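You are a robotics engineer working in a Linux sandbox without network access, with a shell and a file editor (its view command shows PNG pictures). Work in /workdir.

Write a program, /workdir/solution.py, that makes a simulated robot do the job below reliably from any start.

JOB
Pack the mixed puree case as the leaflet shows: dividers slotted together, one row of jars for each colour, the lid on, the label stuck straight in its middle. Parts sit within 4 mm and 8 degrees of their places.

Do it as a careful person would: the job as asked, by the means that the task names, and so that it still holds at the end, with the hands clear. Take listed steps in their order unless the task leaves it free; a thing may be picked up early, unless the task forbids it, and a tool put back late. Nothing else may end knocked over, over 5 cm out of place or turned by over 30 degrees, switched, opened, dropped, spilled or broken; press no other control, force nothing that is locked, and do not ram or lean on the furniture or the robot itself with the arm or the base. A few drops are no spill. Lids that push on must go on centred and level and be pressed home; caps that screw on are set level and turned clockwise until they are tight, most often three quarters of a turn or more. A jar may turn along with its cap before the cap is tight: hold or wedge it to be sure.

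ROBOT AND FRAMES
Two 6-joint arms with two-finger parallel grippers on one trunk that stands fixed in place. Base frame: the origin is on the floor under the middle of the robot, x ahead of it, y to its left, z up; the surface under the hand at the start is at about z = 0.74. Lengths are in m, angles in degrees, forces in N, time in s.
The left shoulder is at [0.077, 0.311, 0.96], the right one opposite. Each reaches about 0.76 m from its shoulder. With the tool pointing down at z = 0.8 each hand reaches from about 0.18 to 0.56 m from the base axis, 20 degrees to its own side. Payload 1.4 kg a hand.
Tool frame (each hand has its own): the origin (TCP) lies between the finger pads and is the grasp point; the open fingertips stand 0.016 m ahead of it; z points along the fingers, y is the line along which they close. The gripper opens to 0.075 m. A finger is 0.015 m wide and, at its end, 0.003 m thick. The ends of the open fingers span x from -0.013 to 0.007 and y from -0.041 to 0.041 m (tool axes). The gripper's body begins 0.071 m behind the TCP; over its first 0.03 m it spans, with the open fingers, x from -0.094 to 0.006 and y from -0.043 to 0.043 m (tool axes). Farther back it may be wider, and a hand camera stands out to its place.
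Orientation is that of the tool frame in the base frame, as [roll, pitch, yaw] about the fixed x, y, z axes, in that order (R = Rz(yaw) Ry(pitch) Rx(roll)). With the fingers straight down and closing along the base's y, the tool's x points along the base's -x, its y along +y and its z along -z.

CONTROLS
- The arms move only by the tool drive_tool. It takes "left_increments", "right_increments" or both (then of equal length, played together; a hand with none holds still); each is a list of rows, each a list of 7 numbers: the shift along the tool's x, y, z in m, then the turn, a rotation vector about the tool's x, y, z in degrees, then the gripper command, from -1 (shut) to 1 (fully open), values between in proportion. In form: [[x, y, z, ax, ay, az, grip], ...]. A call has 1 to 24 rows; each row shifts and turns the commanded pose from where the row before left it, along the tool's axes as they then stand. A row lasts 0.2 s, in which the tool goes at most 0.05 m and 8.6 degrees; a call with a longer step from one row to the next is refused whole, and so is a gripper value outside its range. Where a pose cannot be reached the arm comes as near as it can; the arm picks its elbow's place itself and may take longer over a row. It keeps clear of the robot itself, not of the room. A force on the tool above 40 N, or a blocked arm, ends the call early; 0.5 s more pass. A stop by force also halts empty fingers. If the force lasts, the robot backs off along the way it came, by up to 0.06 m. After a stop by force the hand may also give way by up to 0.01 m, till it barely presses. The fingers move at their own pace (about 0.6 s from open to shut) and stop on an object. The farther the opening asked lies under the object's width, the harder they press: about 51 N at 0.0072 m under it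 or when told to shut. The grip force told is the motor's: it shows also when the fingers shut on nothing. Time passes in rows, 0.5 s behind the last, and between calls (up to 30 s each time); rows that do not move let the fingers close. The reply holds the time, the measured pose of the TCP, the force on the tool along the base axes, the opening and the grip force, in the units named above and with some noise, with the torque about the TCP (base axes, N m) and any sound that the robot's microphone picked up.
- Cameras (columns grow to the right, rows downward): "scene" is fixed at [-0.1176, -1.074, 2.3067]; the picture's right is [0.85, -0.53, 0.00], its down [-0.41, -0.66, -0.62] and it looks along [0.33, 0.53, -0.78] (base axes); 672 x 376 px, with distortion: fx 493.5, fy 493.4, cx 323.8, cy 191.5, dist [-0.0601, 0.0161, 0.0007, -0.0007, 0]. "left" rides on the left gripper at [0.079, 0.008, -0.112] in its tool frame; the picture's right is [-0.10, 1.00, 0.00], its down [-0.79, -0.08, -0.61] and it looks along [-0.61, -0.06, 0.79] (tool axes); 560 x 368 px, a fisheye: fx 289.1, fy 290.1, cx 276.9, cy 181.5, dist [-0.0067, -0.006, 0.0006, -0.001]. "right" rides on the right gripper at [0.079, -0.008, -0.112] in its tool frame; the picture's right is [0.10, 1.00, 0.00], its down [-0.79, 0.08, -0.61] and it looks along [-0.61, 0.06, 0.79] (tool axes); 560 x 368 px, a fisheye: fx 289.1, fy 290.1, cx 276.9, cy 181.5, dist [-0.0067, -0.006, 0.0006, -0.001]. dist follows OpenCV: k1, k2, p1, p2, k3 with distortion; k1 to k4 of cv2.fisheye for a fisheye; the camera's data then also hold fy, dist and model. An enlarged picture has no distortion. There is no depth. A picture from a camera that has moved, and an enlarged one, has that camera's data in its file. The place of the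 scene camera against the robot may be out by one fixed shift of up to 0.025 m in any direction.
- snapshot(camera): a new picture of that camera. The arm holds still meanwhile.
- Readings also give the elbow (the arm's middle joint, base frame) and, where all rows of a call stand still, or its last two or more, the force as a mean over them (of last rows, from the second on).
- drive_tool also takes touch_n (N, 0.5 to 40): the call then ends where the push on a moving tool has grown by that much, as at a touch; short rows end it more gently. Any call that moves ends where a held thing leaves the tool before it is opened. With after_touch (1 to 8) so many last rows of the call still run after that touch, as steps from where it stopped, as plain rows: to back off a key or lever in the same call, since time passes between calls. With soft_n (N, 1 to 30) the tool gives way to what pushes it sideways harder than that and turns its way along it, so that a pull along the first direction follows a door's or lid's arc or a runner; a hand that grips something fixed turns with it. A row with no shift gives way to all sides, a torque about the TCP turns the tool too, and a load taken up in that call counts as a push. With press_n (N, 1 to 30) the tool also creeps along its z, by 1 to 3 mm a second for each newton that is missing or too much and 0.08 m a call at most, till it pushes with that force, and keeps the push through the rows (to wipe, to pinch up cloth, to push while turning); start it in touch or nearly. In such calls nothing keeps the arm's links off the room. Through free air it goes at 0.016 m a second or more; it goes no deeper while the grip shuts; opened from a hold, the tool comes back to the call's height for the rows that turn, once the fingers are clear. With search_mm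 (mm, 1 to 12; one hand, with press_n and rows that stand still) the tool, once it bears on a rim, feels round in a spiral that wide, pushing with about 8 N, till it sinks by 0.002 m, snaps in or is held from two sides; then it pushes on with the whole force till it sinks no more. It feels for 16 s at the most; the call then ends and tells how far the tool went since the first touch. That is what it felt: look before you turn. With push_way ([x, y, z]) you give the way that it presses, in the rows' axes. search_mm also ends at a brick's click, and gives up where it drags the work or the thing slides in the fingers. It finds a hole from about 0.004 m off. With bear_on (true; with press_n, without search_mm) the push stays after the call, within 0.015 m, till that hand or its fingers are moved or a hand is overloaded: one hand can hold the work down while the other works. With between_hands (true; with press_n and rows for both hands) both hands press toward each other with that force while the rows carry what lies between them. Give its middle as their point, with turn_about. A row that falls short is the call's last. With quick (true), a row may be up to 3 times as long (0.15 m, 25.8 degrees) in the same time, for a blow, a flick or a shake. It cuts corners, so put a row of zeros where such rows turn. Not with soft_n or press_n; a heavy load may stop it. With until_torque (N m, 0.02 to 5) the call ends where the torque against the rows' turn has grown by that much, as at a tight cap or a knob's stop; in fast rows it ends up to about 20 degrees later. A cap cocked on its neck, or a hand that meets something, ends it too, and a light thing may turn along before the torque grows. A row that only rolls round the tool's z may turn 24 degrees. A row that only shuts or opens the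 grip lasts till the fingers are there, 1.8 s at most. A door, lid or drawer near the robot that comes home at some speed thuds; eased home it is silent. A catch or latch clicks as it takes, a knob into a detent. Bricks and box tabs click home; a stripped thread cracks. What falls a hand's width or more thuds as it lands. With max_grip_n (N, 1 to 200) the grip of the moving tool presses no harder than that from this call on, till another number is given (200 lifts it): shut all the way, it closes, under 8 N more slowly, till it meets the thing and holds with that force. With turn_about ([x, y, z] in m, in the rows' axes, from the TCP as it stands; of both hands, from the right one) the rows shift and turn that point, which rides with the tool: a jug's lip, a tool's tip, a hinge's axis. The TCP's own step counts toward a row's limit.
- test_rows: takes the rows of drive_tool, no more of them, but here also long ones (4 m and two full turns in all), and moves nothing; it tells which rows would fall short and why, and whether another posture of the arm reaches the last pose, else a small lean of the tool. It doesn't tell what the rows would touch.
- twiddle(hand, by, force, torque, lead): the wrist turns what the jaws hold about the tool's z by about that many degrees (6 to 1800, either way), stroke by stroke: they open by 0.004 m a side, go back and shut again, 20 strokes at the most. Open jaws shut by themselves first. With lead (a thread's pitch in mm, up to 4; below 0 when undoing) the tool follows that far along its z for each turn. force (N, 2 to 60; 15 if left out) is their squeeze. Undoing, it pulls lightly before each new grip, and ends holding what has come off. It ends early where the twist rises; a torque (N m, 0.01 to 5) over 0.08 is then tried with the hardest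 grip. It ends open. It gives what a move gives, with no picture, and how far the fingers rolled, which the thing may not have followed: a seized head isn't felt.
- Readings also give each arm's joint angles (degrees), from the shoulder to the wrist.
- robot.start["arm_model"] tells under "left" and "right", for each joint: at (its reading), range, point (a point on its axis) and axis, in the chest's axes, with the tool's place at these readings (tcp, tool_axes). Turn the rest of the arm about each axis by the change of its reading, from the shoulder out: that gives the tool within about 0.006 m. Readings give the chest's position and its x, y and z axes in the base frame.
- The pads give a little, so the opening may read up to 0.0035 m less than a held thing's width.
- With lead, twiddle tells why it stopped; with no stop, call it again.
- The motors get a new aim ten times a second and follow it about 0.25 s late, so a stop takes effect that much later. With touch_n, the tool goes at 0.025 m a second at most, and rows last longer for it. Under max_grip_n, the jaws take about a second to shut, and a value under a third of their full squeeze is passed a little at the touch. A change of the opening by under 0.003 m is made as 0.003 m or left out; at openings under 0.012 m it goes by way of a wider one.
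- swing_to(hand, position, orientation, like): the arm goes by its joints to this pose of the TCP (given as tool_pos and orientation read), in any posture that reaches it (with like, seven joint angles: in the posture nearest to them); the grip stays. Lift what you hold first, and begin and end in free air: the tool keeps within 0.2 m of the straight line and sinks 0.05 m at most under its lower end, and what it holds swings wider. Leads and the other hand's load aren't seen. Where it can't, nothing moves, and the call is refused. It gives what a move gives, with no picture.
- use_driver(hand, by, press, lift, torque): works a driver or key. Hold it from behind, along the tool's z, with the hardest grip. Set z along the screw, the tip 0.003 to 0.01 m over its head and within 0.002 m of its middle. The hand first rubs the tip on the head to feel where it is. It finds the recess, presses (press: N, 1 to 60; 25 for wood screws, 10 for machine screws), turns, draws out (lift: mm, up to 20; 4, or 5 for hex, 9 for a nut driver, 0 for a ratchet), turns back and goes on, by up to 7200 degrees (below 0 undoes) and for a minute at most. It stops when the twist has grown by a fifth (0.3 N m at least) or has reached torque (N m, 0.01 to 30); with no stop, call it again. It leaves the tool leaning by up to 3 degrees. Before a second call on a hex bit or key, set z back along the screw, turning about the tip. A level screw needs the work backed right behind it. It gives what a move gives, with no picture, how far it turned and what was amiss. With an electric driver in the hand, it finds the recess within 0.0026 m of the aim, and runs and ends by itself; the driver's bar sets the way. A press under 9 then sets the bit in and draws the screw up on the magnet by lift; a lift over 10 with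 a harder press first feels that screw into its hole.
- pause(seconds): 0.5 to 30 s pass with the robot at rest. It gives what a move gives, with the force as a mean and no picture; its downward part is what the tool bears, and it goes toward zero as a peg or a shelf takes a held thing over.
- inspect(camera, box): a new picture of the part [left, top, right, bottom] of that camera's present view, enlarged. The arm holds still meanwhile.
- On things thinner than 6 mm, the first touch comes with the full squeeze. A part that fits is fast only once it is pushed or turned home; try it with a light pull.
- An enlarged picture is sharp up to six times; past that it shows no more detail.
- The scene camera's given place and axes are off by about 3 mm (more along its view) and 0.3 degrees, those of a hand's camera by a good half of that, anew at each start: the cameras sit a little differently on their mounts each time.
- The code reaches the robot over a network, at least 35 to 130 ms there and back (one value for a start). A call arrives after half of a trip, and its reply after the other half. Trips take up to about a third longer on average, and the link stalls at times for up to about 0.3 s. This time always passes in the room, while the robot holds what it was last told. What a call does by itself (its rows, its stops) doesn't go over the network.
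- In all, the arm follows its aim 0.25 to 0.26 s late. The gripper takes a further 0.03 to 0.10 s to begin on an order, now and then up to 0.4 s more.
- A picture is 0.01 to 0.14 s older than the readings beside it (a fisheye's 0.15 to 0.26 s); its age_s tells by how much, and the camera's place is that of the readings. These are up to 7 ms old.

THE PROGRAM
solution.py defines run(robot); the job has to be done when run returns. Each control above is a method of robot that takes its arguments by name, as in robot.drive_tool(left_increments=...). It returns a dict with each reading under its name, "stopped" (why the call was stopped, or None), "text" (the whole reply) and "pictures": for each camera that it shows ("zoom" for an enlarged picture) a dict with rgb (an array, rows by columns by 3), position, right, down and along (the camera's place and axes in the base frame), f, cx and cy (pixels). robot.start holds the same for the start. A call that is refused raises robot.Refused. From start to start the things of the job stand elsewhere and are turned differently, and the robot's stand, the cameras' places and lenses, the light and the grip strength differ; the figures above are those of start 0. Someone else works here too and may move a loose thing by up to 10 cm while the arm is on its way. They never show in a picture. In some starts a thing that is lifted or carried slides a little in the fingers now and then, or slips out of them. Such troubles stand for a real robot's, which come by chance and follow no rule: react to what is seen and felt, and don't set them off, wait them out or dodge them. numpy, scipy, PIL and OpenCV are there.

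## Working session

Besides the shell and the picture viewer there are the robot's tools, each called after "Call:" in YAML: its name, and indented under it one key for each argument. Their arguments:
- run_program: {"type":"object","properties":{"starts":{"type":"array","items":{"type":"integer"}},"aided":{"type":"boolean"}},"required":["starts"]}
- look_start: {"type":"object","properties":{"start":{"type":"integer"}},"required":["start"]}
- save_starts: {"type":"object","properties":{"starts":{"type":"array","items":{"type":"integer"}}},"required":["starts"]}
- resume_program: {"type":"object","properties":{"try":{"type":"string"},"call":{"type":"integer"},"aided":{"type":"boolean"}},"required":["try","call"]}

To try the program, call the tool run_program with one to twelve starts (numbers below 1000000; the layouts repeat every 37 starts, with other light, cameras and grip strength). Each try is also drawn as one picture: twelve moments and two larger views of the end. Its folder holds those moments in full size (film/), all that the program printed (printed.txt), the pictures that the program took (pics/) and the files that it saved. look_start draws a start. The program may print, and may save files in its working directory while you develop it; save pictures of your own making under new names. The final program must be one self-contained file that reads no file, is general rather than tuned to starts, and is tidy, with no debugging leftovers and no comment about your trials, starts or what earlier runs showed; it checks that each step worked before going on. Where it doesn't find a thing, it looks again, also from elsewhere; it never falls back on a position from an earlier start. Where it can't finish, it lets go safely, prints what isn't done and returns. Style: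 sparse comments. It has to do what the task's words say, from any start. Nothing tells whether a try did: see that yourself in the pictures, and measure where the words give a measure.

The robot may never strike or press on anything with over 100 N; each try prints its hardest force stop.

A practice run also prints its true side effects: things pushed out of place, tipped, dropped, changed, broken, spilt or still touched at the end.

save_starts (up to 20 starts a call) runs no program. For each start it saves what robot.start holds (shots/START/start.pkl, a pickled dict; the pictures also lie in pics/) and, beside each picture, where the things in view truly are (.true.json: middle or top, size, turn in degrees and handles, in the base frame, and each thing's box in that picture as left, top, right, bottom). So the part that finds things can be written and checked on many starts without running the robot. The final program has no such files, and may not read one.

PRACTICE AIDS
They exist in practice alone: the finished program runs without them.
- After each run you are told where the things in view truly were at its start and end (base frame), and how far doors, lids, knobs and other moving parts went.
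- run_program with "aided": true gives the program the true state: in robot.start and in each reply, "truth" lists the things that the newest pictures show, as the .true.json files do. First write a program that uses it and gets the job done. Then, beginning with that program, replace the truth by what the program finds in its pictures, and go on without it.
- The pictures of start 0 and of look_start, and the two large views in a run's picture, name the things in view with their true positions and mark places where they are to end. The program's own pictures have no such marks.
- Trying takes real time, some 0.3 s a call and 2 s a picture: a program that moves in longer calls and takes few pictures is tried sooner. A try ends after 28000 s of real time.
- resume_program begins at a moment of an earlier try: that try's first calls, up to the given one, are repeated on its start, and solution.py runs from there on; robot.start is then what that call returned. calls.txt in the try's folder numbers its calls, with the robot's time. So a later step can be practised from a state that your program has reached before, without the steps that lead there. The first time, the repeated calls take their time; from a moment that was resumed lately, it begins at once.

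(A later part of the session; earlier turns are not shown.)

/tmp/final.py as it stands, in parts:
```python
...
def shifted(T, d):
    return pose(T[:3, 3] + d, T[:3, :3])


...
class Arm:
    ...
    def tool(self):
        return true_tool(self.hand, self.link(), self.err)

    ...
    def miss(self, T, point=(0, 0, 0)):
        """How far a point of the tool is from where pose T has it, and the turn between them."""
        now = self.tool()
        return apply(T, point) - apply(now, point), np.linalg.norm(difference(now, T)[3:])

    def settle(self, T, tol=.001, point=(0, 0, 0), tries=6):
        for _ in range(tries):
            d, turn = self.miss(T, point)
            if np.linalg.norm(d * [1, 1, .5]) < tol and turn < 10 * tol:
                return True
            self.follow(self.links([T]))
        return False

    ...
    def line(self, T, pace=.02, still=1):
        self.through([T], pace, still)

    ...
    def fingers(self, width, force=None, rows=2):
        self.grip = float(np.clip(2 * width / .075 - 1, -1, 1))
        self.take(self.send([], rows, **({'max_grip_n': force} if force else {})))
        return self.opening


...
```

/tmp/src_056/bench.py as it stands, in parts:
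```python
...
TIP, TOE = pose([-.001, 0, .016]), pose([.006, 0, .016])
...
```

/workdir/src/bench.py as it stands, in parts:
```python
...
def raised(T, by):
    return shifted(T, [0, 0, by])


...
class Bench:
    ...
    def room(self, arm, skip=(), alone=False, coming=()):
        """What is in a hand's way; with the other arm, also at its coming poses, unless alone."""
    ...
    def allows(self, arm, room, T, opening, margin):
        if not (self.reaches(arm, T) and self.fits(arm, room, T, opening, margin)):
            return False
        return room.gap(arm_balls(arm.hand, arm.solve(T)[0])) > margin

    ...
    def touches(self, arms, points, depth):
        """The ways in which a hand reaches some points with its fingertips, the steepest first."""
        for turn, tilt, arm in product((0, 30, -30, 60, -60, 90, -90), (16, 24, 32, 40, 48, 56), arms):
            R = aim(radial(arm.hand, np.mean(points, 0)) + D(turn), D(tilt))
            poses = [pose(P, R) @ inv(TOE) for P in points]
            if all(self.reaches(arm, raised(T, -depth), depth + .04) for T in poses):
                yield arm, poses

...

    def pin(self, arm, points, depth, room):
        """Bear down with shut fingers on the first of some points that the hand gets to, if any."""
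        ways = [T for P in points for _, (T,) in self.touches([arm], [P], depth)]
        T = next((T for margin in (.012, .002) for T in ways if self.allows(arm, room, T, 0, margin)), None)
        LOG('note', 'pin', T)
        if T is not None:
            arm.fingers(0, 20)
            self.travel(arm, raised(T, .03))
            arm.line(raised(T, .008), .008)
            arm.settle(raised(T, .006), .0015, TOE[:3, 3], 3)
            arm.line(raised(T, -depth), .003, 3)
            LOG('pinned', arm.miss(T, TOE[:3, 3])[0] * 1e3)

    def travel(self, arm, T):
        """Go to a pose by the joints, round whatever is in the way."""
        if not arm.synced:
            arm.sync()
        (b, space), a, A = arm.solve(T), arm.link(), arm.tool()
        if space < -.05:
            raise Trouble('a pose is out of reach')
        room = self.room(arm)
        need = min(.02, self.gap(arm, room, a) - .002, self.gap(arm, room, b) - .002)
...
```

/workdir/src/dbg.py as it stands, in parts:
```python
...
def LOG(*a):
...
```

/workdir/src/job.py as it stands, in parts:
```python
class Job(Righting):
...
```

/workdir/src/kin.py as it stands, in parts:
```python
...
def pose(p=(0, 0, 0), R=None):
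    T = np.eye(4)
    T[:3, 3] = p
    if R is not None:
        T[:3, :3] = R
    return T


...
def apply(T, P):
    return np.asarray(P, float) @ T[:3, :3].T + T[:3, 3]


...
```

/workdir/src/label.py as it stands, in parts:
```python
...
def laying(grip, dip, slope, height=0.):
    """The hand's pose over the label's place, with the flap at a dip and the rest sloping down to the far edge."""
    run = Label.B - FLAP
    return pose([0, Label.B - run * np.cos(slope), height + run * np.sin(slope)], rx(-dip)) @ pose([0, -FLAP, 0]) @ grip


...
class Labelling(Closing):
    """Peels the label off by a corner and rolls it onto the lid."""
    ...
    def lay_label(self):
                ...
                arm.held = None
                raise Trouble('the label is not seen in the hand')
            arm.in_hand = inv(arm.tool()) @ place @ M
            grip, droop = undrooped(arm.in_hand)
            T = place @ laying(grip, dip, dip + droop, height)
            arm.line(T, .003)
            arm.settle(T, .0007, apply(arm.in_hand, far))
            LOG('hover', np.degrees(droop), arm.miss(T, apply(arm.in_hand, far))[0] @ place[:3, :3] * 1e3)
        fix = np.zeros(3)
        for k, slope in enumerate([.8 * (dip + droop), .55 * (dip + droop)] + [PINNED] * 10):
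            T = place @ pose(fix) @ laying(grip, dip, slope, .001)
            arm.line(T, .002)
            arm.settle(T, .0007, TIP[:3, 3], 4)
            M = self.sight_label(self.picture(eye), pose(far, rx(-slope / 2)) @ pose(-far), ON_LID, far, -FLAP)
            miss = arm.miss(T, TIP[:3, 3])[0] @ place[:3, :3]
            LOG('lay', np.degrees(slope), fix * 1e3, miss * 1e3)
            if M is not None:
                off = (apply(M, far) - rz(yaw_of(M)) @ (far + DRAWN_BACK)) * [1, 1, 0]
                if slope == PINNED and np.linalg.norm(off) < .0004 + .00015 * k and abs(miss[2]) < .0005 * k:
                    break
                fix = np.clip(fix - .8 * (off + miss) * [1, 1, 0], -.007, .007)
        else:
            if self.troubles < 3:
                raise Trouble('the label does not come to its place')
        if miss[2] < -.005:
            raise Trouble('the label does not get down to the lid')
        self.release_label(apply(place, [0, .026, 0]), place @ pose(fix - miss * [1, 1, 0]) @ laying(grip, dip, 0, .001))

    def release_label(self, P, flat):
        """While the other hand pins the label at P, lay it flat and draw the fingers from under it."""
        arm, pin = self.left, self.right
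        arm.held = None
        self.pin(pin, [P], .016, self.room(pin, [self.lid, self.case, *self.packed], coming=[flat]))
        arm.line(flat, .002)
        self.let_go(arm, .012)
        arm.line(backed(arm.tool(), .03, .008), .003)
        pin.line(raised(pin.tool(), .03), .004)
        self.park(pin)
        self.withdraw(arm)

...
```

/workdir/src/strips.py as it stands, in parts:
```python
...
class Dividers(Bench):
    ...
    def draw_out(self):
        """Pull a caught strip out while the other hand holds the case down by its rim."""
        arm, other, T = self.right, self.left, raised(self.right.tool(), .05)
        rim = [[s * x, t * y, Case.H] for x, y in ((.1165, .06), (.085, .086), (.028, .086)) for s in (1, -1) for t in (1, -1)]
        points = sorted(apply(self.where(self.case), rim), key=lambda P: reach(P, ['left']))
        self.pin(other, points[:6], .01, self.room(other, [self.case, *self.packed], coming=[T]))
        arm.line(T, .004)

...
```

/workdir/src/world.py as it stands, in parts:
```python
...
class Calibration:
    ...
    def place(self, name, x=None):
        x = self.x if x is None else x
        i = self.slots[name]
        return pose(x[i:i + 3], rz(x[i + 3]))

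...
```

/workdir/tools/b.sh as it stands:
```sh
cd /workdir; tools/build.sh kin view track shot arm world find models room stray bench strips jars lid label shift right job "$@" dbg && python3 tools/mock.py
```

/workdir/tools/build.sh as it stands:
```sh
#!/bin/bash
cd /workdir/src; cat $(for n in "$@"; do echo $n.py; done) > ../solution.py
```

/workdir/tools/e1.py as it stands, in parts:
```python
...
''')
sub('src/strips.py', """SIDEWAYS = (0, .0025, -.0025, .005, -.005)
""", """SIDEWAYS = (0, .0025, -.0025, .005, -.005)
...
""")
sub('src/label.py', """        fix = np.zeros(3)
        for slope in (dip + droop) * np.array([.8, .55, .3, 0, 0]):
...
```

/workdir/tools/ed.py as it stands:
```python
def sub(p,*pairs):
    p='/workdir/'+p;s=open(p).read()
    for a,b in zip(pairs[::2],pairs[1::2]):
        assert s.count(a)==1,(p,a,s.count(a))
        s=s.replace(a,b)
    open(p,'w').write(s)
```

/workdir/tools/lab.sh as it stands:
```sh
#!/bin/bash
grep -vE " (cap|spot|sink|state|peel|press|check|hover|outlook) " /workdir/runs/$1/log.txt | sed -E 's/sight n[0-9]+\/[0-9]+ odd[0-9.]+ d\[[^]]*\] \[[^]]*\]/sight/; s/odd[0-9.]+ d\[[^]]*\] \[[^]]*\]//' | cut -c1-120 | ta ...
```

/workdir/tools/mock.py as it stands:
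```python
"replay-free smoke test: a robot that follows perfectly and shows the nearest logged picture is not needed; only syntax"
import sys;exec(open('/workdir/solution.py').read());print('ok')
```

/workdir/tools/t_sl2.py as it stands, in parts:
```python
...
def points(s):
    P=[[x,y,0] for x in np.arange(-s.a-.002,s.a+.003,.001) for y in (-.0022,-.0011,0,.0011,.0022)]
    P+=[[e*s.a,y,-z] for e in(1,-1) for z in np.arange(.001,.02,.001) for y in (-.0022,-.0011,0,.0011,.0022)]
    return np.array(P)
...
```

```bash
cd /workdir/tools; cat > /tmp/e.py <<'EOF'
from ed import sub
s=open('/workdir/src/bench.py').read()
a=s.index('    def pin(self');b=s.index('    def travel(')
s=s[:a]+'''    def poise(self, arm, points, depth, room):
        """Hold shut fingers just over the first of some points that they get to; gives the pose that bears down there."""
        ways = [T for P in points for _, (T,) in self.touches([arm], [P], depth)]
        T = next((T for margin in (.012, .002) for T in ways if self.allows(arm, room, T, 0, margin)), None)
        LOG('note', 'pin', T)
        if T is None:
            return arm.tool()
        arm.fingers(0, 20)
        self.travel(arm, raised(T, .03))
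        arm.line(raised(T, .008), .008)
        arm.settle(raised(T, .006), .0015, TOE[:3, 3], 3)
        return raised(T, -depth)

'''+s[b:]
open('/workdir/src/bench.py','w').write(s)
sub('src/strips.py','''        self.pin(other, points[:6], .01, self.room(other, [self.case, *self.packed], coming=[T]))
''','''        other.line(self.poise(other, points[:6], .01, self.room(other, [self.case, *self.packed], coming=[T])), .003, 3)
''')
sub('src/label.py','''        self.pin(pin, [P], .016, self.room(pin, [self.lid, self.case, *self.packed], coming=[flat]))
''','''        down = self.poise(pin, [P], .016, self.room(pin, [self.lid, self.case, *self.packed], coming=[flat]))
        LOG('crept', arm.miss(laid, TIP[:3, 3])[0] * 1e3)
        arm.settle(laid, .0007, TIP[:3, 3], 8)
        LOG('settled', arm.miss(laid, TIP[:3, 3])[0] * 1e3)
        pin.line(down, .003, 3)
        LOG('pinned', arm.miss(laid, TIP[:3, 3])[0] * 1e3)
''','''    def release_label(self, P, flat):
        """While the other hand pins the label at P, lay it flat and draw the fingers from under it."""
''','''    def release_label(self, P, laid, flat):
        """The other hand pins the label at P once the arm is back from creeping; then the fingers draw from under it."""
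''','''        self.release_label(apply(place, [0, .026, 0]), place @ pose(fix - miss * [1, 1, 0]) @ laying(grip, dip, 0, .001))
''','''        flat = place @ pose(fix - miss * [1, 1, 0]) @ laying(grip, dip, 0, .001)
        self.release_label(apply(place, [0, .026, 0]), shifted(arm.tool(), place[:3, :3] @ -off), flat)
''','''        fix = np.zeros(3)
''','''        fix = off = np.zeros(3)
''')
EOF
PYTHONPATH=. python /tmp/e.py; cd ..; sed -n 95,165p src/label.py; grep -E " note | corners | lid [0-9] | watch " runs/072_start98/log.txt | cut -c1-130 | head -20;  grep -E " note | corners | lid [0-9] | watch " runs/072_start89/log.txt | cut -c1-130 | head -16
```

```text
            raise Trouble('the label does not come off its feeder')
        arm.held, arm.in_hand = self.label, inv(on_label(*grip))
        self.standing.remove(self.label)
        arm.came = [backed(W @ G, .035), W @ G, raised(W @ G, .06)]
        arm.line(arm.came[-1], .006)

    def sight_label(self, shot, M, spread, pivot, part):
        """Fit the label beyond y = part, likely at M from its place with a spread about a pivot; None if it isn't seen."""
        T, cov = self.cal.expect(shot, 'lid')
        lid = fit_thing(shot, self.lid, T, 4 * cov)
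        if not lid or lid['share'] < .5:
            raise Trouble('the lid is not where it was')
        place = lid['T'] @ self.label_turn
        fit = fit_thing(shot, Label(part), place @ M, seen_from(pose(-pivot), spread))
        LOG('sight', lid, fit, *([inv(place) @ fit['T'] @ pose([0, Label.B, 0])] if fit else []))
        return inv(place) @ fit['T'] if fit and fit['share'] > (.72 if part > 0 else .6) else None

    def lay_label(self):
        """Set the far edge down and lower the rest nearly onto the lid, until the label is seen in its place."""
        arm, eye, dip = self.left, self.right, self.label_dip

        def ahead():
            return self.label_path(self.where(self.lid) @ self.label_turn, inv(arm.in_hand), dip)
        LOG('state', self)
        self.travel(arm, ahead()[0])
        if not self.stand_by(eye, self.lid, (0, 0, 0), OVER_LABEL, lambda: ahead()[::2]):
            raise Trouble('there is nowhere to watch the label from')
        arm.line(ahead()[0], .008)
        place, far = self.where(self.lid) @ self.label_turn, np.array([0, Label.B, 0])
        for height, scale in ((.009, 1), (.004, .3), (0, .3)):
            M = self.sight_label(self.picture(eye), inv(place) @ arm.tool() @ arm.in_hand, scale ** 2 * ON_FINGER,
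                                 inv(arm.in_hand)[:3, 3], -Label.B if scale == 1 else FLAP)
            if M is None:
                arm.held = None
                raise Trouble('the label is not seen in the hand')
            arm.in_hand = inv(arm.tool()) @ place @ M
            grip, droop = undrooped(arm.in_hand)
            T = place @ laying(grip, dip, dip + droop, height)
            arm.line(T, .003)
            arm.settle(T, .0007, apply(arm.in_hand, far))
            LOG('hover', np.degrees(droop), arm.miss(T, apply(arm.in_hand, far))[0] @ place[:3, :3] * 1e3)
        fix = off = np.zeros(3)
        for k, slope in enumerate([.8 * (dip + droop), .55 * (dip + droop)] + [PINNED] * 10):
            T = place @ pose(fix) @ laying(grip, dip, slope, .001)
            arm.line(T, .002)
            arm.settle(T, .0007, TIP[:3, 3], 4)
            M = self.sight_label(self.picture(eye), pose(far, rx(-slope / 2)) @ pose(-far), ON_LID, far, -FLAP)
            miss = arm.miss(T, TIP[:3, 3])[0] @ place[:3, :3]
            LOG('lay', np.degrees(slope), fix * 1e3, miss * 1e3)
            if M is not None:
                off = (apply(M, far) - rz(yaw_of(M)) @ (far + DRAWN_BACK)) * [1, 1, 0]
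                if slope == PINNED and np.linalg.norm(off) < .0004 + .00015 * k and abs(miss[2]) < .0005 * k:
                    break
                fix = np.clip(fix - .8 * (off + miss) * [1, 1, 0], -.007, .007)
        else:
            if self.troubles < 3:
                raise Trouble('the label does not come to its place')
        if miss[2] < -.005:
            raise Trouble('the label does not get down to the lid')
        flat = place @ pose(fix - miss * [1, 1, 0]) @ laying(grip, dip, 0, .001)
        self.release_label(apply(place, [0, .026, 0]), shifted(arm.tool(), place[:3, :3] @ -off), flat)

    def release_label(self, P, laid, flat):
        """The other hand pins the label at P once the arm is back from creeping; then the fingers draw from under it."""
        arm, pin = self.left, self.right
        arm.held = None
        down = self.poise(pin, [P], .016, self.room(pin, [self.lid, self.case, *self.packed], coming=[flat]))
        LOG('crept', arm.miss(laid, TIP[:3, 3])[0] * 1e3)
        arm.settle(laid, .0007, TIP[:3, 3], 8)
        LOG('settled', arm.miss(laid, TIP[:3, 3])[0] * 1e3)
        pin.line(down, .003, 3)
#19/45 note slide right (0.3404 -0.1858 0.7400|[ 0.   0.  86.2]) (0.3705 -0.1863 0.7400|[  0.    0.  110.1]) (-0.0024 -0.0860 0.07
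#24/71 note strain 1.882
#24/71 note lid plan (0.4499 -0.5862 0.7696|[ 0.  0. -7.]) [30. 90. 18. 12.]
#27/91 watch lid n146/160 odd1.4
#28/93 watch lid n150/195 odd1.0
#28/96 lid 2 [ 2.1 -0.6  4.4] [ 0.5 -0.4  3. ]
#28/97 lid 3 [0.9 1.3 1.3] [-0.4  1.6  0.6]
#28/98 lid 4 [-0.1 -0.4 -0.4] [ 0.1 -0.4  0.3]
#29/110 corners [ 1.1 20.7  0.7 20.4] [7.5 0.1]
#30/120 corners [ 1.2 20.9  0.9 20.6] [ 5.8 -0.2]
#31/130 corners [ 1.  20.7  0.8 20.5] [ 6.2 -0.6]
#32/140 corners [ 0.9 20.8  0.5 20.4] [ 6.2 -0.4]
#33/150 corners [ 0.6 20.5  0.5 20.4] [ 6.4 -0.2]
#33/157 note trouble the lid does not go home
#34/161 corners [ 1.  20.6  0.5 20.2] [ 6.4 -0.6]
#35/171 corners [ 0.9 20.7  0.5 20.2] [ 6.  -0.1]
#36/181 corners [ 1.2 21.   0.6 20.4] [ 6.1 -0.1]
#37/191 corners [ 0.9 20.7  0.6 20.3] [6.3 0.2]
#38/201 corners [ 1.1 21.   0.5 20.4] [ 6.5 -0. ]
#38/208 note trouble the lid does not go home
#25/68 note slide right (0.5347 -0.1790 0.7400|[ 0.   0.  85.7]) (0.5352 -0.0780 0.7400|[ 0.   0.  85.8]) (-0.1165 -0.0174 0.0736|
#30/90 note strain 1.856
#30/90 note lid plan (0.5899 -0.3421 0.7694|[0.  0.  4.5]) [-15. -90.  30.  12.]
#33/109 watch lid n171/199 odd0.7
#33/109 note trouble the case is not seen under the lid
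#35/118 watch lid n171/198 odd0.2
#36/120 watch lid n180/201 odd0.4
#36/125 lid 2 [-2.3 -2.2 -3.1] [-1.5 -1.4 -4.1]
#36/126 lid 3 [ 0.6  0.3 -0.1] [ 0.4  0.3 -0.7]
#36/127 lid 4 [-1.1 -1.1 -4.4] [-0.2 -0.7 -3.5]
#38/136 corners [ 0.7 16.7  0.6 16.6] [ 21.1 -14.4]
#39/146 corners [ 2.7 20.1  2.2 19.5] [10.3  7.6]
#40/156 corners [ 2.8 20.   2.4 19.5] [5.  5.9]
#41/166 corners [ 3.2 20.3  2.5 19.6] [2.8 5. ]
#42/176 corners [ 3.4 20.3  2.8 19.7] [1.2 5.1]
#42/183 note trouble the lid does not go home
```

```bash
cd /workdir; sed -i '/^def stop(self)/,$d' src/xq.py; cat > src/xl.py <<'EOF'


_next = Job.next_step
def next_step(self):
    if any(s not in self.packed for s in self.strips): return _next(self)
    return self.stick_label if self.closed else self.close_case
Job.next_step = next_step
_inspect = Labelling.inspect_label
def inspect_label(self):
    if _inspect(self) is not None: raise SystemError('label done')
Labelling.inspect_label = inspect_label
EOF
tools/b.sh xq xl
```

```text
ok
```

Call:
run_program:
  starts: [36,31,11,20,30,29,34,112]
  aided: true

```text
start 36: the program ran to its end; ended at 1370 s after 786 calls; force stops 1, the hardest at 40 N; side effects: none; picture: runs/073_start36/film.png
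truly, at the start (base frame, m): puree case middle [0.578, -0.074, 0.777], turned -90.0 degrees; long divider strip middle [0.354, -0.326, 0.772], turned -84.0 degrees; long divider strip middle [0.384, -0.323, 0.772], turned -84.0 degrees; short divider strip middle [0.413, -0.319, 0.773], turned -84.0 degrees; short divider strip middle [0.443, -0.316, 0.773], turned -84.0 degrees; short divider strip middle [0.473, -0.312, 0.773], turned -84.0 degrees; puree jar middle [0.651, 0.408, 0.774], turned -66.0 degrees; puree jar middle [0.58, 0.309, 0.774], turned -178.0 degrees; puree jar middle [0.377, 0.129, 0.774], turned -65.0 degrees; puree jar middle [0.54, 0.098, 0.774], turned 167.0 degrees; puree jar middle [0.482, 0.184, 0.774], turned -91.0 degrees; puree jar middle [0.654, 0.096, 0.774], turned 19.0 degrees; puree jar middle [0.485, 0.306, 0.774], turned 146.0 degrees; puree jar middle [0.403, -0.108, 0.774], turned -109.0 degrees; puree jar middle [0.382, 0.464, 0.774], turned -148.0 degrees; puree jar middle [0.387, 0.216, 0.774], turned -51.0 degrees
truly, at the end (base frame, m): puree case middle [0.479, -0.049, 0.777], turned -91.0 degrees; puree jar middle [0.651, 0.408, 0.774], turned -66.0 degrees; puree jar middle [0.58, 0.309, 0.774], turned -178.0 degrees; puree jar middle [0.377, 0.129, 0.774], turned -65.0 degrees; puree jar middle [0.386, 0.325, 0.774], turned -165.0 degrees; puree jar middle [0.482, 0.184, 0.774], turned -91.0 degrees; puree jar middle [0.51, 0.401, 0.774], turned 46.0 degrees; puree jar middle [0.485, 0.306, 0.774], turned 146.0 degrees; puree jar middle [0.356, -0.068, 0.774], turned -110.0 degrees; puree jar middle [0.382, 0.464, 0.774], turned -148.0 degrees; puree jar middle [0.387, 0.216, 0.774], turned -51.0 degrees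; puree jar middle [0.585, 0.188, 0.774], turned 46.0 degrees; puree jar middle [0.334, 0.011, 0.774], turned -45.0 degrees; case lid middle [0.481, -0.048, 0.804], turned -91.0 degrees; case label middle [0.481, -0.049, 0.819], turned -90.0 degrees; strip holder middle [0.414, -0.319, 0.752], turned -84.0 degrees
SystemError: label done

start 31: the program ran to its end; ended at 1008 s after 553 calls; force stops 0; side effects: none; picture: runs/073_start31/film.png
truly, at the start (base frame, m): puree case middle [0.616, -0.095, 0.777], turned -172.0 degrees; long divider strip middle [0.402, -0.399, 0.772], turned -89.0 degrees; long divider strip middle [0.432, -0.399, 0.772], turned -89.0 degrees; short divider strip middle [0.462, -0.398, 0.773], turned -89.0 degrees; short divider strip middle [0.492, -0.398, 0.773], turned -89.0 degrees; short divider strip middle [0.522, -0.397, 0.773], turned -89.0 degrees; puree jar middle [0.483, 0.404, 0.774], turned -85.0 degrees; puree jar middle [0.531, 0.284, 0.774], turned -70.0 degrees; puree jar middle [0.411, -0.181, 0.774], turned 144.0 degrees; puree jar middle [0.515, 0.1, 0.774], turned 165.0 degrees; puree jar middle [0.38, 0.487, 0.774], turned -169.0 degrees; puree jar middle [0.692, 0.151, 0.774], turned 170.0 degrees; puree jar middle [0.42, 0.324, 0.774], turned 119.0 degrees; puree jar middle [0.508, 0.179, 0.774], turned 104.0 degrees; puree jar middle [0.628, 0.337, 0.774], turned 82.0 degrees; puree jar middle [0.422, 0.181, 0.774], turned 156.0 degrees
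truly, at the end (base frame, m): puree case middle [0.464, -0.068, 0.777], turned 171.0 degrees; puree jar middle [0.483, 0.404, 0.774], turned -85.0 degrees; puree jar middle [0.531, 0.284, 0.774], turned -70.0 degrees; puree jar middle [0.427, -0.224, 0.774], turned 137.0 degrees; puree jar middle [0.515, 0.1, 0.774], turned 165.0 degrees; puree jar middle [0.38, 0.487, 0.774], turned -169.0 degrees; puree jar middle [0.692, 0.151, 0.774], turned 170.0 degrees; puree jar middle [0.42, 0.324, 0.774], turned 119.0 degrees; puree jar middle [0.508, 0.179, 0.774], turned 104.0 degrees; puree jar middle [0.628, 0.337, 0.774], turned 82.0 degrees; puree jar middle [0.422, 0.181, 0.774], turned 156.0 degrees; puree jar middle [0.597, 0.08, 0.774], turned 111.0 degrees; puree jar middle [0.612, 0.192, 0.774], turned -19.0 degrees; case lid middle [0.466, -0.066, 0.804], turned -9.0 degrees; case label middle [0.74, 0.33, 0.818], turned -115.0 degrees; strip holder middle [0.463, -0.398, 0.752], turned -89.0 degrees
Not done: purple jar 1, purple jar 2, purple jar 3, purple jar 4, green jar 1, green jar 2, green jar 3, green jar 4, orange jar 1, orange jar 2, orange jar 3, orange jar 4, label. Gave up because the label is not to be seen.

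start 11: the program ran to its end; ended at 772 s after 431 calls; force stops 0; side effects: none; picture: runs/073_start11/film.png
truly, at the start (base frame, m): puree case middle [0.537, -0.153, 0.777], turned -96.0 degrees; long divider strip middle [0.33, -0.409, 0.772], turned -94.0 degrees; long divider strip middle [0.36, -0.41, 0.772], turned -94.0 degrees; short divider strip middle [0.39, -0.412, 0.773], turned -94.0 degrees; short divider strip middle [0.42, -0.414, 0.773], turned -94.0 degrees; short divider strip middle [0.45, -0.416, 0.773], turned -94.0 degrees; puree jar middle [0.44, 0.421, 0.774], turned -98.0 degrees; puree jar middle [0.432, 0.172, 0.774], turned -35.0 degrees; puree jar middle [0.305, 0.1, 0.774], turned 175.0 degrees; puree jar middle [0.513, 0.069, 0.774], turned 133.0 degrees; puree jar middle [0.344, 0.349, 0.774], turned 124.0 degrees; puree jar middle [0.604, 0.104, 0.774], turned -146.0 degrees; puree jar middle [0.402, 0.043, 0.774], turned 29.0 degrees; puree jar middle [0.351, -0.109, 0.774], turned 8.0 degrees; puree jar middle [0.496, 0.284, 0.774], turned -45.0 degrees; puree jar middle [0.312, 0.186, 0.774], turned -96.0 degrees
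truly, at the end (base frame, m): puree case middle [0.505, -0.156, 0.777], turned -80.0 degrees; puree jar middle [0.44, 0.421, 0.774], turned -98.0 degrees; puree jar middle [0.432, 0.172, 0.774], turned -35.0 degrees; puree jar middle [0.305, 0.1, 0.774], turned 175.0 degrees; puree jar middle [0.513, 0.069, 0.774], turned 133.0 degrees; puree jar middle [0.344, 0.349, 0.774], turned 124.0 degrees; puree jar middle [0.604, 0.104, 0.774], turned -146.0 degrees; puree jar middle [0.402, 0.043, 0.774], turned 29.0 degrees; puree jar middle [0.351, -0.109, 0.774], turned 8.0 degrees; puree jar middle [0.496, 0.284, 0.774], turned -45.0 degrees; puree jar middle [0.312, 0.186, 0.774], turned -96.0 degrees; puree jar middle [0.314, 0.016, 0.774], turned 121.0 degrees; puree jar middle [0.407, 0.263, 0.774], turned -105.0 degrees; case lid middle [0.507, -0.157, 0.804], turned -80.0 degrees; case label middle [0.588, 0.24, 0.815], turned -90.0 degrees; strip holder middle [0.391, -0.412, 0.752], turned -94.0 degrees
Not done: purple jar 1, purple jar 2, purple jar 3, purple jar 4, green jar 1, green jar 2, green jar 3, green jar 4, orange jar 1, orange jar 2, orange jar 3, orange jar 4, label. Gave up because there is no way to take the label to the lid.

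start 20: the program ran to its end; ended at 1050 s after 593 calls; force stops 0; side effects: none; picture: runs/073_start20/film.png
truly, at the start (base frame, m): puree case middle [0.482, -0.04, 0.777], turned -101.0 degrees; long divider strip middle [0.423, -0.306, 0.772], turned -102.0 degrees; long divider strip middle [0.452, -0.312, 0.772], turned -102.0 degrees; short divider strip middle [0.482, -0.318, 0.773], turned -102.0 degrees; short divider strip middle [0.511, -0.324, 0.773], turned -102.0 degrees; short divider strip middle [0.54, -0.33, 0.773], turned -102.0 degrees; puree jar middle [0.545, 0.521, 0.774], turned 83.0 degrees; puree jar middle [0.71, 0.104, 0.774], turned 57.0 degrees; puree jar middle [0.466, 0.515, 0.774], turned 91.0 degrees; puree jar middle [0.721, -0.01, 0.774], turned -9.0 degrees; puree jar middle [0.392, 0.433, 0.774], turned -84.0 degrees; puree jar middle [0.515, 0.185, 0.774], turned 70.0 degrees; puree jar middle [0.668, 0.488, 0.774], turned -85.0 degrees; puree jar middle [0.421, 0.165, 0.774], turned -159.0 degrees; puree jar middle [0.572, 0.396, 0.774], turned -75.0 degrees; puree jar middle [0.511, 0.298, 0.774], turned 89.0 degrees
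truly, at the end (base frame, m): puree case middle [0.418, -0.017, 0.777], turned -86.0 degrees; puree jar middle [0.545, 0.521, 0.774], turned 83.0 degrees; puree jar middle [0.71, 0.104, 0.774], turned 57.0 degrees; puree jar middle [0.466, 0.515, 0.774], turned 91.0 degrees; puree jar middle [0.721, -0.01, 0.774], turned -9.0 degrees; puree jar middle [0.392, 0.433, 0.774], turned -84.0 degrees; puree jar middle [0.515, 0.185, 0.774], turned 70.0 degrees; puree jar middle [0.668, 0.488, 0.774], turned -85.0 degrees; puree jar middle [0.421, 0.165, 0.774], turned -159.0 degrees; puree jar middle [0.572, 0.396, 0.774], turned -75.0 degrees; puree jar middle [0.511, 0.298, 0.774], turned 89.0 degrees; puree jar middle [0.617, 0.204, 0.774], turned -16.0 degrees; puree jar middle [0.491, 0.406, 0.774], turned -89.0 degrees; case lid middle [0.419, -0.016, 0.804], turned -86.0 degrees; case label middle [0.419, -0.017, 0.818], turned -87.0 degrees; strip holder middle [0.467, -0.318, 0.752], turned -94.0 degrees
SystemError: label done

start 30: the program ran to its end; ended at 853 s after 511 calls; force stops 0; side effects: none; picture: runs/073_start30/film.png
truly, at the start (base frame, m): puree case middle [0.379, -0.027, 0.777], turned -89.0 degrees; long divider strip middle [0.277, -0.284, 0.772], turned -89.0 degrees; long divider strip middle [0.307, -0.284, 0.772], turned -89.0 degrees; short divider strip middle [0.337, -0.283, 0.773], turned -89.0 degrees; short divider strip middle [0.367, -0.283, 0.773], turned -89.0 degrees; short divider strip middle [0.397, -0.283, 0.773], turned -89.0 degrees; puree jar middle [0.427, 0.417, 0.774], turned 31.0 degrees; puree jar middle [0.42, 0.194, 0.774], turned -62.0 degrees; puree jar middle [0.566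, 0.152, 0.774], turned 119.0 degrees; puree jar middle [0.25, 0.231, 0.774], turned 91.0 degrees; puree jar middle [0.348, 0.384, 0.774], turned -89.0 degrees; puree jar middle [0.556, 0.49, 0.774], turned -78.0 degrees; puree jar middle [0.324, 0.152, 0.774], turned 72.0 degrees; puree jar middle [0.549, 0.04, 0.774], turned 157.0 degrees; puree jar middle [0.363, 0.294, 0.774], turned -163.0 degrees; puree jar middle [0.263, 0.324, 0.774], turned -23.0 degrees
truly, at the end (base frame, m): puree case middle [0.477, -0.033, 0.777], turned -91.0 degrees; puree jar middle [0.427, 0.417, 0.774], turned 31.0 degrees; puree jar middle [0.42, 0.194, 0.774], turned -62.0 degrees; puree jar middle [0.566, 0.152, 0.774], turned 119.0 degrees; puree jar middle [0.25, 0.231, 0.774], turned 91.0 degrees; puree jar middle [0.348, 0.384, 0.774], turned -89.0 degrees; puree jar middle [0.556, 0.49, 0.774], turned -78.0 degrees; puree jar middle [0.324, 0.152, 0.774], turned 72.0 degrees; puree jar middle [0.46, 0.299, 0.774], turned -175.0 degrees; puree jar middle [0.363, 0.294, 0.774], turned -163.0 degrees; puree jar middle [0.263, 0.324, 0.774], turned -23.0 degrees; puree jar middle [0.507, 0.224, 0.774], turned 130.0 degrees; puree jar middle [0.267, 0.467, 0.774], turned 33.0 degrees; case lid middle [0.478, -0.032, 0.804], turned -91.0 degrees; case label middle [0.478, -0.032, 0.818], turned -90.0 degrees; strip holder middle [0.34, -0.283, 0.752], turned -90.0 degrees
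SystemError: label done

start 29: the program ran to its end; ended at 1022 s after 602 calls; force stops 1, the hardest at 40 N; side effects: none; picture: runs/073_start29/film.png
truly, at the start (base frame, m): puree case middle [0.457, -0.068, 0.777], turned -95.0 degrees; long divider strip middle [0.294, -0.341, 0.772], turned -97.0 degrees; long divider strip middle [0.323, -0.344, 0.772], turned -97.0 degrees; short divider strip middle [0.353, -0.348, 0.773], turned -97.0 degrees; short divider strip middle [0.383, -0.352, 0.773], turned -97.0 degrees; short divider strip middle [0.413, -0.355, 0.773], turned -97.0 degrees; puree jar middle [0.416, 0.361, 0.774], turned 107.0 degrees; puree jar middle [0.43, 0.273, 0.774], turned -137.0 degrees; puree jar middle [0.301, 0.176, 0.774], turned -68.0 degrees; puree jar middle [0.302, -0.04, 0.774], turned 133.0 degrees; puree jar middle [0.317, 0.39, 0.774], turned 132.0 degrees; puree jar middle [0.611, 0.116, 0.774], turned -118.0 degrees; puree jar middle [0.528, 0.413, 0.774], turned 114.0 degrees; puree jar middle [0.303, 0.057, 0.774], turned -55.0 degrees; puree jar middle [0.619, 0.439, 0.774], turned -19.0 degrees; puree jar middle [0.331, 0.3, 0.774], turned -54.0 degrees
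truly, at the end (base frame, m): puree case middle [0.455, -0.075, 0.777], turned -87.0 degrees; puree jar middle [0.416, 0.361, 0.774], turned 107.0 degrees; puree jar middle [0.43, 0.273, 0.774], turned -137.0 degrees; puree jar middle [0.301, 0.176, 0.774], turned -68.0 degrees; puree jar middle [0.302, -0.04, 0.774], turned 133.0 degrees; puree jar middle [0.317, 0.39, 0.774], turned 132.0 degrees; puree jar middle [0.611, 0.116, 0.774], turned -118.0 degrees; puree jar middle [0.528, 0.413, 0.774], turned 114.0 degrees; puree jar middle [0.303, 0.057, 0.774], turned -55.0 degrees; puree jar middle [0.619, 0.439, 0.774], turned -19.0 degrees; puree jar middle [0.331, 0.3, 0.774], turned -54.0 degrees; puree jar middle [0.607, 0.009, 0.774], turned 169.0 degrees; puree jar middle [0.514, 0.163, 0.774], turned 159.0 degrees; case lid middle [0.456, -0.073, 0.804], turned -87.0 degrees; case label middle [0.457, -0.074, 0.819], turned -86.0 degrees; nozzle cap middle [0.402, 0.625, 0.749], turned -55.0 degrees
SystemError: label done

start 34: the program ran to its end; ended at 1514 s after 798 calls; force stops 0; side effects: none; picture: runs/073_start34/film.png
truly, at the start (base frame, m): puree case middle [0.441, 0.003, 0.777], turned 177.0 degrees; long divider strip middle [0.277, -0.296, 0.772], turned -90.0 degrees; long divider strip middle [0.307, -0.296, 0.772], turned -90.0 degrees; short divider strip middle [0.337, -0.296, 0.773], turned -90.0 degrees; short divider strip middle [0.367, -0.296, 0.773], turned -90.0 degrees; short divider strip middle [0.397, -0.296, 0.773], turned -90.0 degrees; puree jar middle [0.605, 0.5, 0.774], turned 133.0 degrees; puree jar middle [0.507, 0.273, 0.774], turned 16.0 degrees; puree jar middle [0.389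, 0.29, 0.774], turned 42.0 degrees; puree jar middle [0.645, 0.122, 0.774], turned 164.0 degrees; puree jar middle [0.404, 0.383, 0.774], turned 155.0 degrees; puree jar middle [0.473, 0.154, 0.774], turned -64.0 degrees; puree jar middle [0.475, 0.47, 0.774], turned 108.0 degrees; puree jar middle [0.311, 0.154, 0.774], turned -157.0 degrees; puree jar middle [0.591, 0.2, 0.774], turned -95.0 degrees; puree jar middle [0.38, 0.477, 0.774], turned 147.0 degrees
truly, at the end (base frame, m): puree case middle [0.409, -0.041, 0.777], turned -174.0 degrees; puree jar middle [0.605, 0.5, 0.774], turned 133.0 degrees; puree jar middle [0.507, 0.273, 0.774], turned 16.0 degrees; puree jar middle [0.389, 0.29, 0.774], turned 42.0 degrees; puree jar middle [0.645, 0.122, 0.774], turned 164.0 degrees; puree jar middle [0.404, 0.383, 0.774], turned 155.0 degrees; puree jar middle [0.473, 0.154, 0.774], turned -64.0 degrees; puree jar middle [0.475, 0.47, 0.774], turned 108.0 degrees; puree jar middle [0.311, 0.154, 0.774], turned -157.0 degrees; puree jar middle [0.591, 0.2, 0.774], turned -95.0 degrees; puree jar middle [0.38, 0.477, 0.774], turned 147.0 degrees; puree jar middle [0.477, -0.176, 0.774], turned 8.0 degrees; puree jar middle [0.297, 0.264, 0.774], turned -78.0 degrees; case lid middle [0.41, -0.033, 0.816], turned 6.0 degrees; case label middle [0.675, 0.319, 0.815], turned -78.0 degrees; strip holder middle [0.344, -0.296, 0.752], turned -90.0 degrees
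Not done: purple jar 1, purple jar 2, purple jar 3, purple jar 4, green jar 1, green jar 2, green jar 3, green jar 4, orange jar 1, orange jar 2, orange jar 3, orange jar 4, lid, label. Gave up because the lid does not go home.

start 112: the program ran to its end; ended at 921 s after 541 calls; force stops 0; side effects: none; picture: runs/073_start112/film.png
truly, at the start (base frame, m): puree case middle [0.477, -0.153, 0.777], turned 179.0 degrees; long divider strip middle [0.249, -0.397, 0.772], turned -89.0 degrees; long divider strip middle [0.279, -0.397, 0.772], turned -89.0 degrees; short divider strip middle [0.309, -0.397, 0.773], turned -89.0 degrees; short divider strip middle [0.339, -0.396, 0.773], turned -89.0 degrees; short divider strip middle [0.369, -0.396, 0.773], turned -89.0 degrees; puree jar middle [0.261, 0.265, 0.774], turned 54.0 degrees; puree jar middle [0.39, 0.066, 0.774], turned 88.0 degrees; puree jar middle [0.444, 0.169, 0.774], turned -21.0 degrees; puree jar middle [0.26, -0.019, 0.774], turned 20.0 degrees; puree jar middle [0.415, 0.438, 0.774], turned 136.0 degrees; puree jar middle [0.551, 0.062, 0.774], turned -138.0 degrees; puree jar middle [0.336, 0.167, 0.774], turned 143.0 degrees; puree jar middle [0.299, 0.075, 0.774], turned 122.0 degrees; puree jar middle [0.428, 0.311, 0.774], turned 160.0 degrees; puree jar middle [0.28, 0.402, 0.774], turned 118.0 degrees
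truly, at the end (base frame, m): puree case middle [0.464, -0.173, 0.777], turned -179.0 degrees; puree jar middle [0.261, 0.265, 0.774], turned 54.0 degrees; puree jar middle [0.39, 0.066, 0.774], turned 88.0 degrees; puree jar middle [0.444, 0.169, 0.774], turned -21.0 degrees; puree jar middle [0.26, -0.019, 0.774], turned 20.0 degrees; puree jar middle [0.415, 0.438, 0.774], turned 136.0 degrees; puree jar middle [0.551, 0.062, 0.774], turned -138.0 degrees; puree jar middle [0.336, 0.167, 0.774], turned 143.0 degrees; puree jar middle [0.299, 0.075, 0.774], turned 122.0 degrees; puree jar middle [0.428, 0.311, 0.774], turned 160.0 degrees; puree jar middle [0.28, 0.402, 0.774], turned 118.0 degrees; puree jar middle [0.557, 0.164, 0.774], turned 129.0 degrees; puree jar middle [0.607, 0.427, 0.774], turned -94.0 degrees; case lid middle [0.465, -0.172, 0.804], turned 1.0 degrees; case label middle [0.465, -0.172, 0.818], turned -178.0 degrees; lid rest middle [0.552, -0.398, 0.767], turned -86.0 degrees
SystemError: label done
```

```bash
cd /workdir; for s in 36 31 11 20 30 29 34 112; do echo == $s; grep -E " note (forced|trouble|caught|lost|loose|pin)| (crept|settled|pinned|laid) " runs/073_start$s/log.txt | sed -E 's/ note//; s/caught (long|short) strip . 0\.0(..)[0-9]* .*/c\2/; s/ strip / /; s/pin \(.*/pin/; s/^#([0-9]+)\/[0-9]+ (forced|trouble|crept)/\1 \2/; s/^#[0-9]+\/[0-9]+ //' | cut -c1-80 | tr '\n' ';' | cut -c1-1100; echo; done
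```

```text
== 36
loose green jar 4 0;lost green jar 4 the green jar 4 came loose;22 trouble the green jar 4 slipped out;53 forced long 1 -14;59 trouble a pose is out of reach;78 forced long 2 -5;87 forced short 1 8;88 trouble the fingers missed the short 1;103 forced short 1 8;112 forced short 2 -11;119 trouble a pose is out of reach;132 forced short 3 -11;139 trouble stopped in row 2 (right hand): the force on the tool passed its limi;pin;176 crept [-0.6  1.2  0.6];settled [-0.5  0.4  0.7];pinned [-0.3  0.6  0.9];laid (0.0011 0.0006 0.0005|[0.6 0.4 1.5]);

== 31
29 forced long 1 -3;38 forced long 2 -5;47 forced short 1 -14;56 forced short 2 3;65 forced short 3 8;85 trouble the label does not come off its feeder;88 trouble the label does not come off its feeder;97 trouble the label is not to be seen;106 trouble the label is not to be seen;115 trouble the label is not to be seen;124 trouble the label is not to be seen;133 trouble the label is not to be seen;

== 11
27 forced long 1 5;36 forced long 2 5;45 forced short 1 5;c63;54 forced short 2 -5;63 forced short 3 14;81 trouble there is no way to take the label to the lid;83 trouble there is no way to take the label to the lid;85 trouble there is no way to take the label to the lid;87 trouble there is no way to take the label to the lid;89 trouble there is no way to take the label to the lid;91 trouble there is no way to take the label to the lid;93 trouble there is no way to take the label to the lid;

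== 20
27 forced long 1 3;36 forced long 2 8;45 forced short 1 -8;54 forced short 2 11;63 forced short 3 14;69 trouble a pose is out of reach;86 trouble the case is not seen under the lid;97 trouble the label does not come off its feeder;100 trouble the label does not come off its feeder;pin;111 crept [-0.3  0.6 -0.2];settled [-0.4  0.2 -0.2];pinned [-0.7 -0.  -0.3];laid (0.0006 0.0001 0.0007|[ 1.2  0.8 -0.8]);

== 30
35 forced long 1 8;44 forced long 2 5;53 forced short 1 3;62 forced short 2 5;71 forced short 3 -3;pin;101 crept [ 0.3 -0.8  0.9];settled [ 0.5 -1.   1.6];pinned [ 0.3 -1.   1.1];laid (-0.0001 -0.0004 0.0006|[1.1 0.6 0.9]);

== 29
23 forced long 1 -14;32 forced long 2 -3;33 trouble stopped in row 1 (right hand): the force on the tool passed its limit;48 forced long 2 -3;57 forced short 1 -5;66 forced short 2 8;75 forced short 3 -14;94 trouble the lid does not go home;pin;110 crept [1.2 0.4 1.4];settled [-0.4  0.1  1. ];pinned [-0.3  0.4  1.3];laid (0.0012 0.0008 0.0006|[0.8 0.5 1.7]);

== 34
19 forced long 1 11;28 forced long 2 -14;34 trouble a pose is out of reach;c65;53 forced short 1 -5;54 trouble the fingers missed the short 1;69 forced short 1 -5;78 forced short 2 -8;87 forced short 3 -14;94 trouble a pose is out of reach;105 trouble a pose is out of reach;122 trouble the lid is not where it was;145 trouble the lid is not where it was;176 trouble the lid does not go home;181 trouble the lid does not go home;186 trouble the lid does not go home;

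== 112
19 forced long 1 8;c60;c60;c24;c24;c23;pin;26 trouble the long 1 is caught on its way;35 forced long 2 3;44 forced short 1 -5;53 forced short 2 14;62 forced short 3 14;pin;89 crept [-0.   0.5 -0.4];settled [-0.   0.5 -0.4];pinned [-0.1  0.4 -0.1];laid (0.0003 0.0005 0.0006|[-0.4  0.9  0.9]);
```

```bash
cd /workdir; for s in 31 20; do echo == $s; grep -E " (peel|note label plan|note trouble|stopped)" runs/073_start$s/log.txt | sed -n '/label plan/,$p' | cut -c1-130 | head -36; done; echo; grep -E " note (slide|trouble|lid plan|strain)|corners|check right case" runs/073_start11/log.txt | cut -c1-200 | sed -n '1,3p;/slide/p;/corners/p' | head; grep -h "label plan" runs/06[3468]*/log.txt runs/07[023]*/log.txt | wc -l;  grep -c "does not come off" runs/0[567]*/log.txt | grep -v ":0"
```

```text
== 31
#84/403 note label plan (0.7458 0.3248 0.8146|[   0.     0.  -110.5]) -1 [  8. -90.  29.]
#85/414 peel 0.006 [-1.1  1.4 -0.1]
#85/415 peel 0.012 [-0.5  1.1  5. ]
#85/416 peel 0.018 [-0.2  0.4  6.6]
#85/417 peel 0.025 [2.6 1.  9.6]
#85/418 peel 0.006 [ 3.2  0.1 -1.6]
#85/419 peel 0.012 [2.9 0.7 3.6]
#85/420 peel 0.018 [2.6 0.7 8.9]
#85/423 note trouble the label does not come off its feeder
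#87/431 note label plan (0.7426 0.3270 0.8143|[   0.     0.  -110.6]) -1 [  8. -90.  29.]
#88/439 peel 0.006 [0.8 0.  5.2]
#88/440 peel 0.012 [ 2.5 -0.1 10. ]
#88/441 peel 0.006 [1.5 1.  4.7]
#88/442 peel 0.012 [2.8 1.  8.8]
#88/445 note trouble the label does not come off its feeder
#97/468 note trouble the label is not to be seen
#106/489 note trouble the label is not to be seen
#115/510 note trouble the label is not to be seen
#124/531 note trouble the label is not to be seen
#133/552 note trouble the label is not to be seen
== 20
#96/463 note label plan (0.7398 0.3422 0.8161|[  0.    0.  -75.1]) 1 [ 8. 90. 29.]
#97/472 peel 0.006 [-4.5 -1.7 -0.6]
#97/473 peel 0.012 [-3.2  0.2  4.2]
#97/474 peel 0.018 [-2.7  0.1  6.9]
#97/475 peel 0.025 [ 2.2 -1.3 13.4]
#97/476 peel 0.006 [ 3.1 -2.9 -2.8]
#97/477 peel 0.012 [ 3.2 -3.3  2.7]
#97/478 peel 0.018 [ 3.3 -3.4  8.3]
#97/481 note trouble the label does not come off its feeder
#99/489 note label plan (0.7384 0.3451 0.8163|[  0.    0.  -73.7]) 1 [ 8. 90. 29.]
#100/497 peel 0.006 [-3.7  0.8 -0.9]
#100/498 peel 0.012 [-3.6  0.5  4.1]
#100/499 peel 0.018 [-3.2  0.1  1.6]
#100/500 peel 0.025 [ 2.8 -1.5 10.7]
#100/501 peel 0.006 [ 3.2 -1.7 -2.8]
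#100/502 peel 0.012 [ 3.3 -2.5  3. ]
#100/503 peel 0.018 [ 1.6 -2.8  8. ]
#100/506 note trouble the label does not come off its feeder
#102/513 note label plan (0.7332 0.3464 0.8161|[  0.    0.  -70.8]) -1 [-8. 90. 29.]
#103/523 peel 0.006 [-2.5 -1.2 -2.1]
#103/524 peel 0.012 [ 1.7 -0.5  3.3]
#103/525 peel 0.018 [1.6 0.4 8.2]
#103/526 peel 0.006 [ 1.9  1.  -3.4]
#103/527 peel 0.012 [1.3 1.  1.9]
#103/528 peel 0.018 [1.2 0.8 7. ]
#103/529 peel 0.025 [ 1.  -1.9  7.7]
#103/530 peel 0.032 [ 1.7 -1.4  6.9]
#103/531 peel 0.04 [-0.2 -1.   2.2]

#7/16 check right case n104/104 odd2.0
#8/18 check right case n76/76 odd1.0
#9/21 check right case n100/100 odd0.9
#19/45 note slide right (0.5321 -0.1538 0.7400|[ 0.   0.  84.2]) (0.4883 -0.1527 0.7400|[  0.    0.  100.3]) (-0.0084 0.0860 0.0757|[180.  28. 180.])
#23/62 note slide right (0.4860 -0.1540 0.7400|[ 0.   0.  99.7]) (0.5009 -0.1537 0.7400|[ 0.   0.  99.9]) (-0.0024 0.0860 0.0779|[180.   5. 180.])
#78/378 corners [-0.2 -0.5 -0.3 -0.6] [ 0.9 -1.1]
68
runs/066_start99/log.txt:1
runs/073_start20/log.txt:2
runs/073_start31/log.txt:2
```

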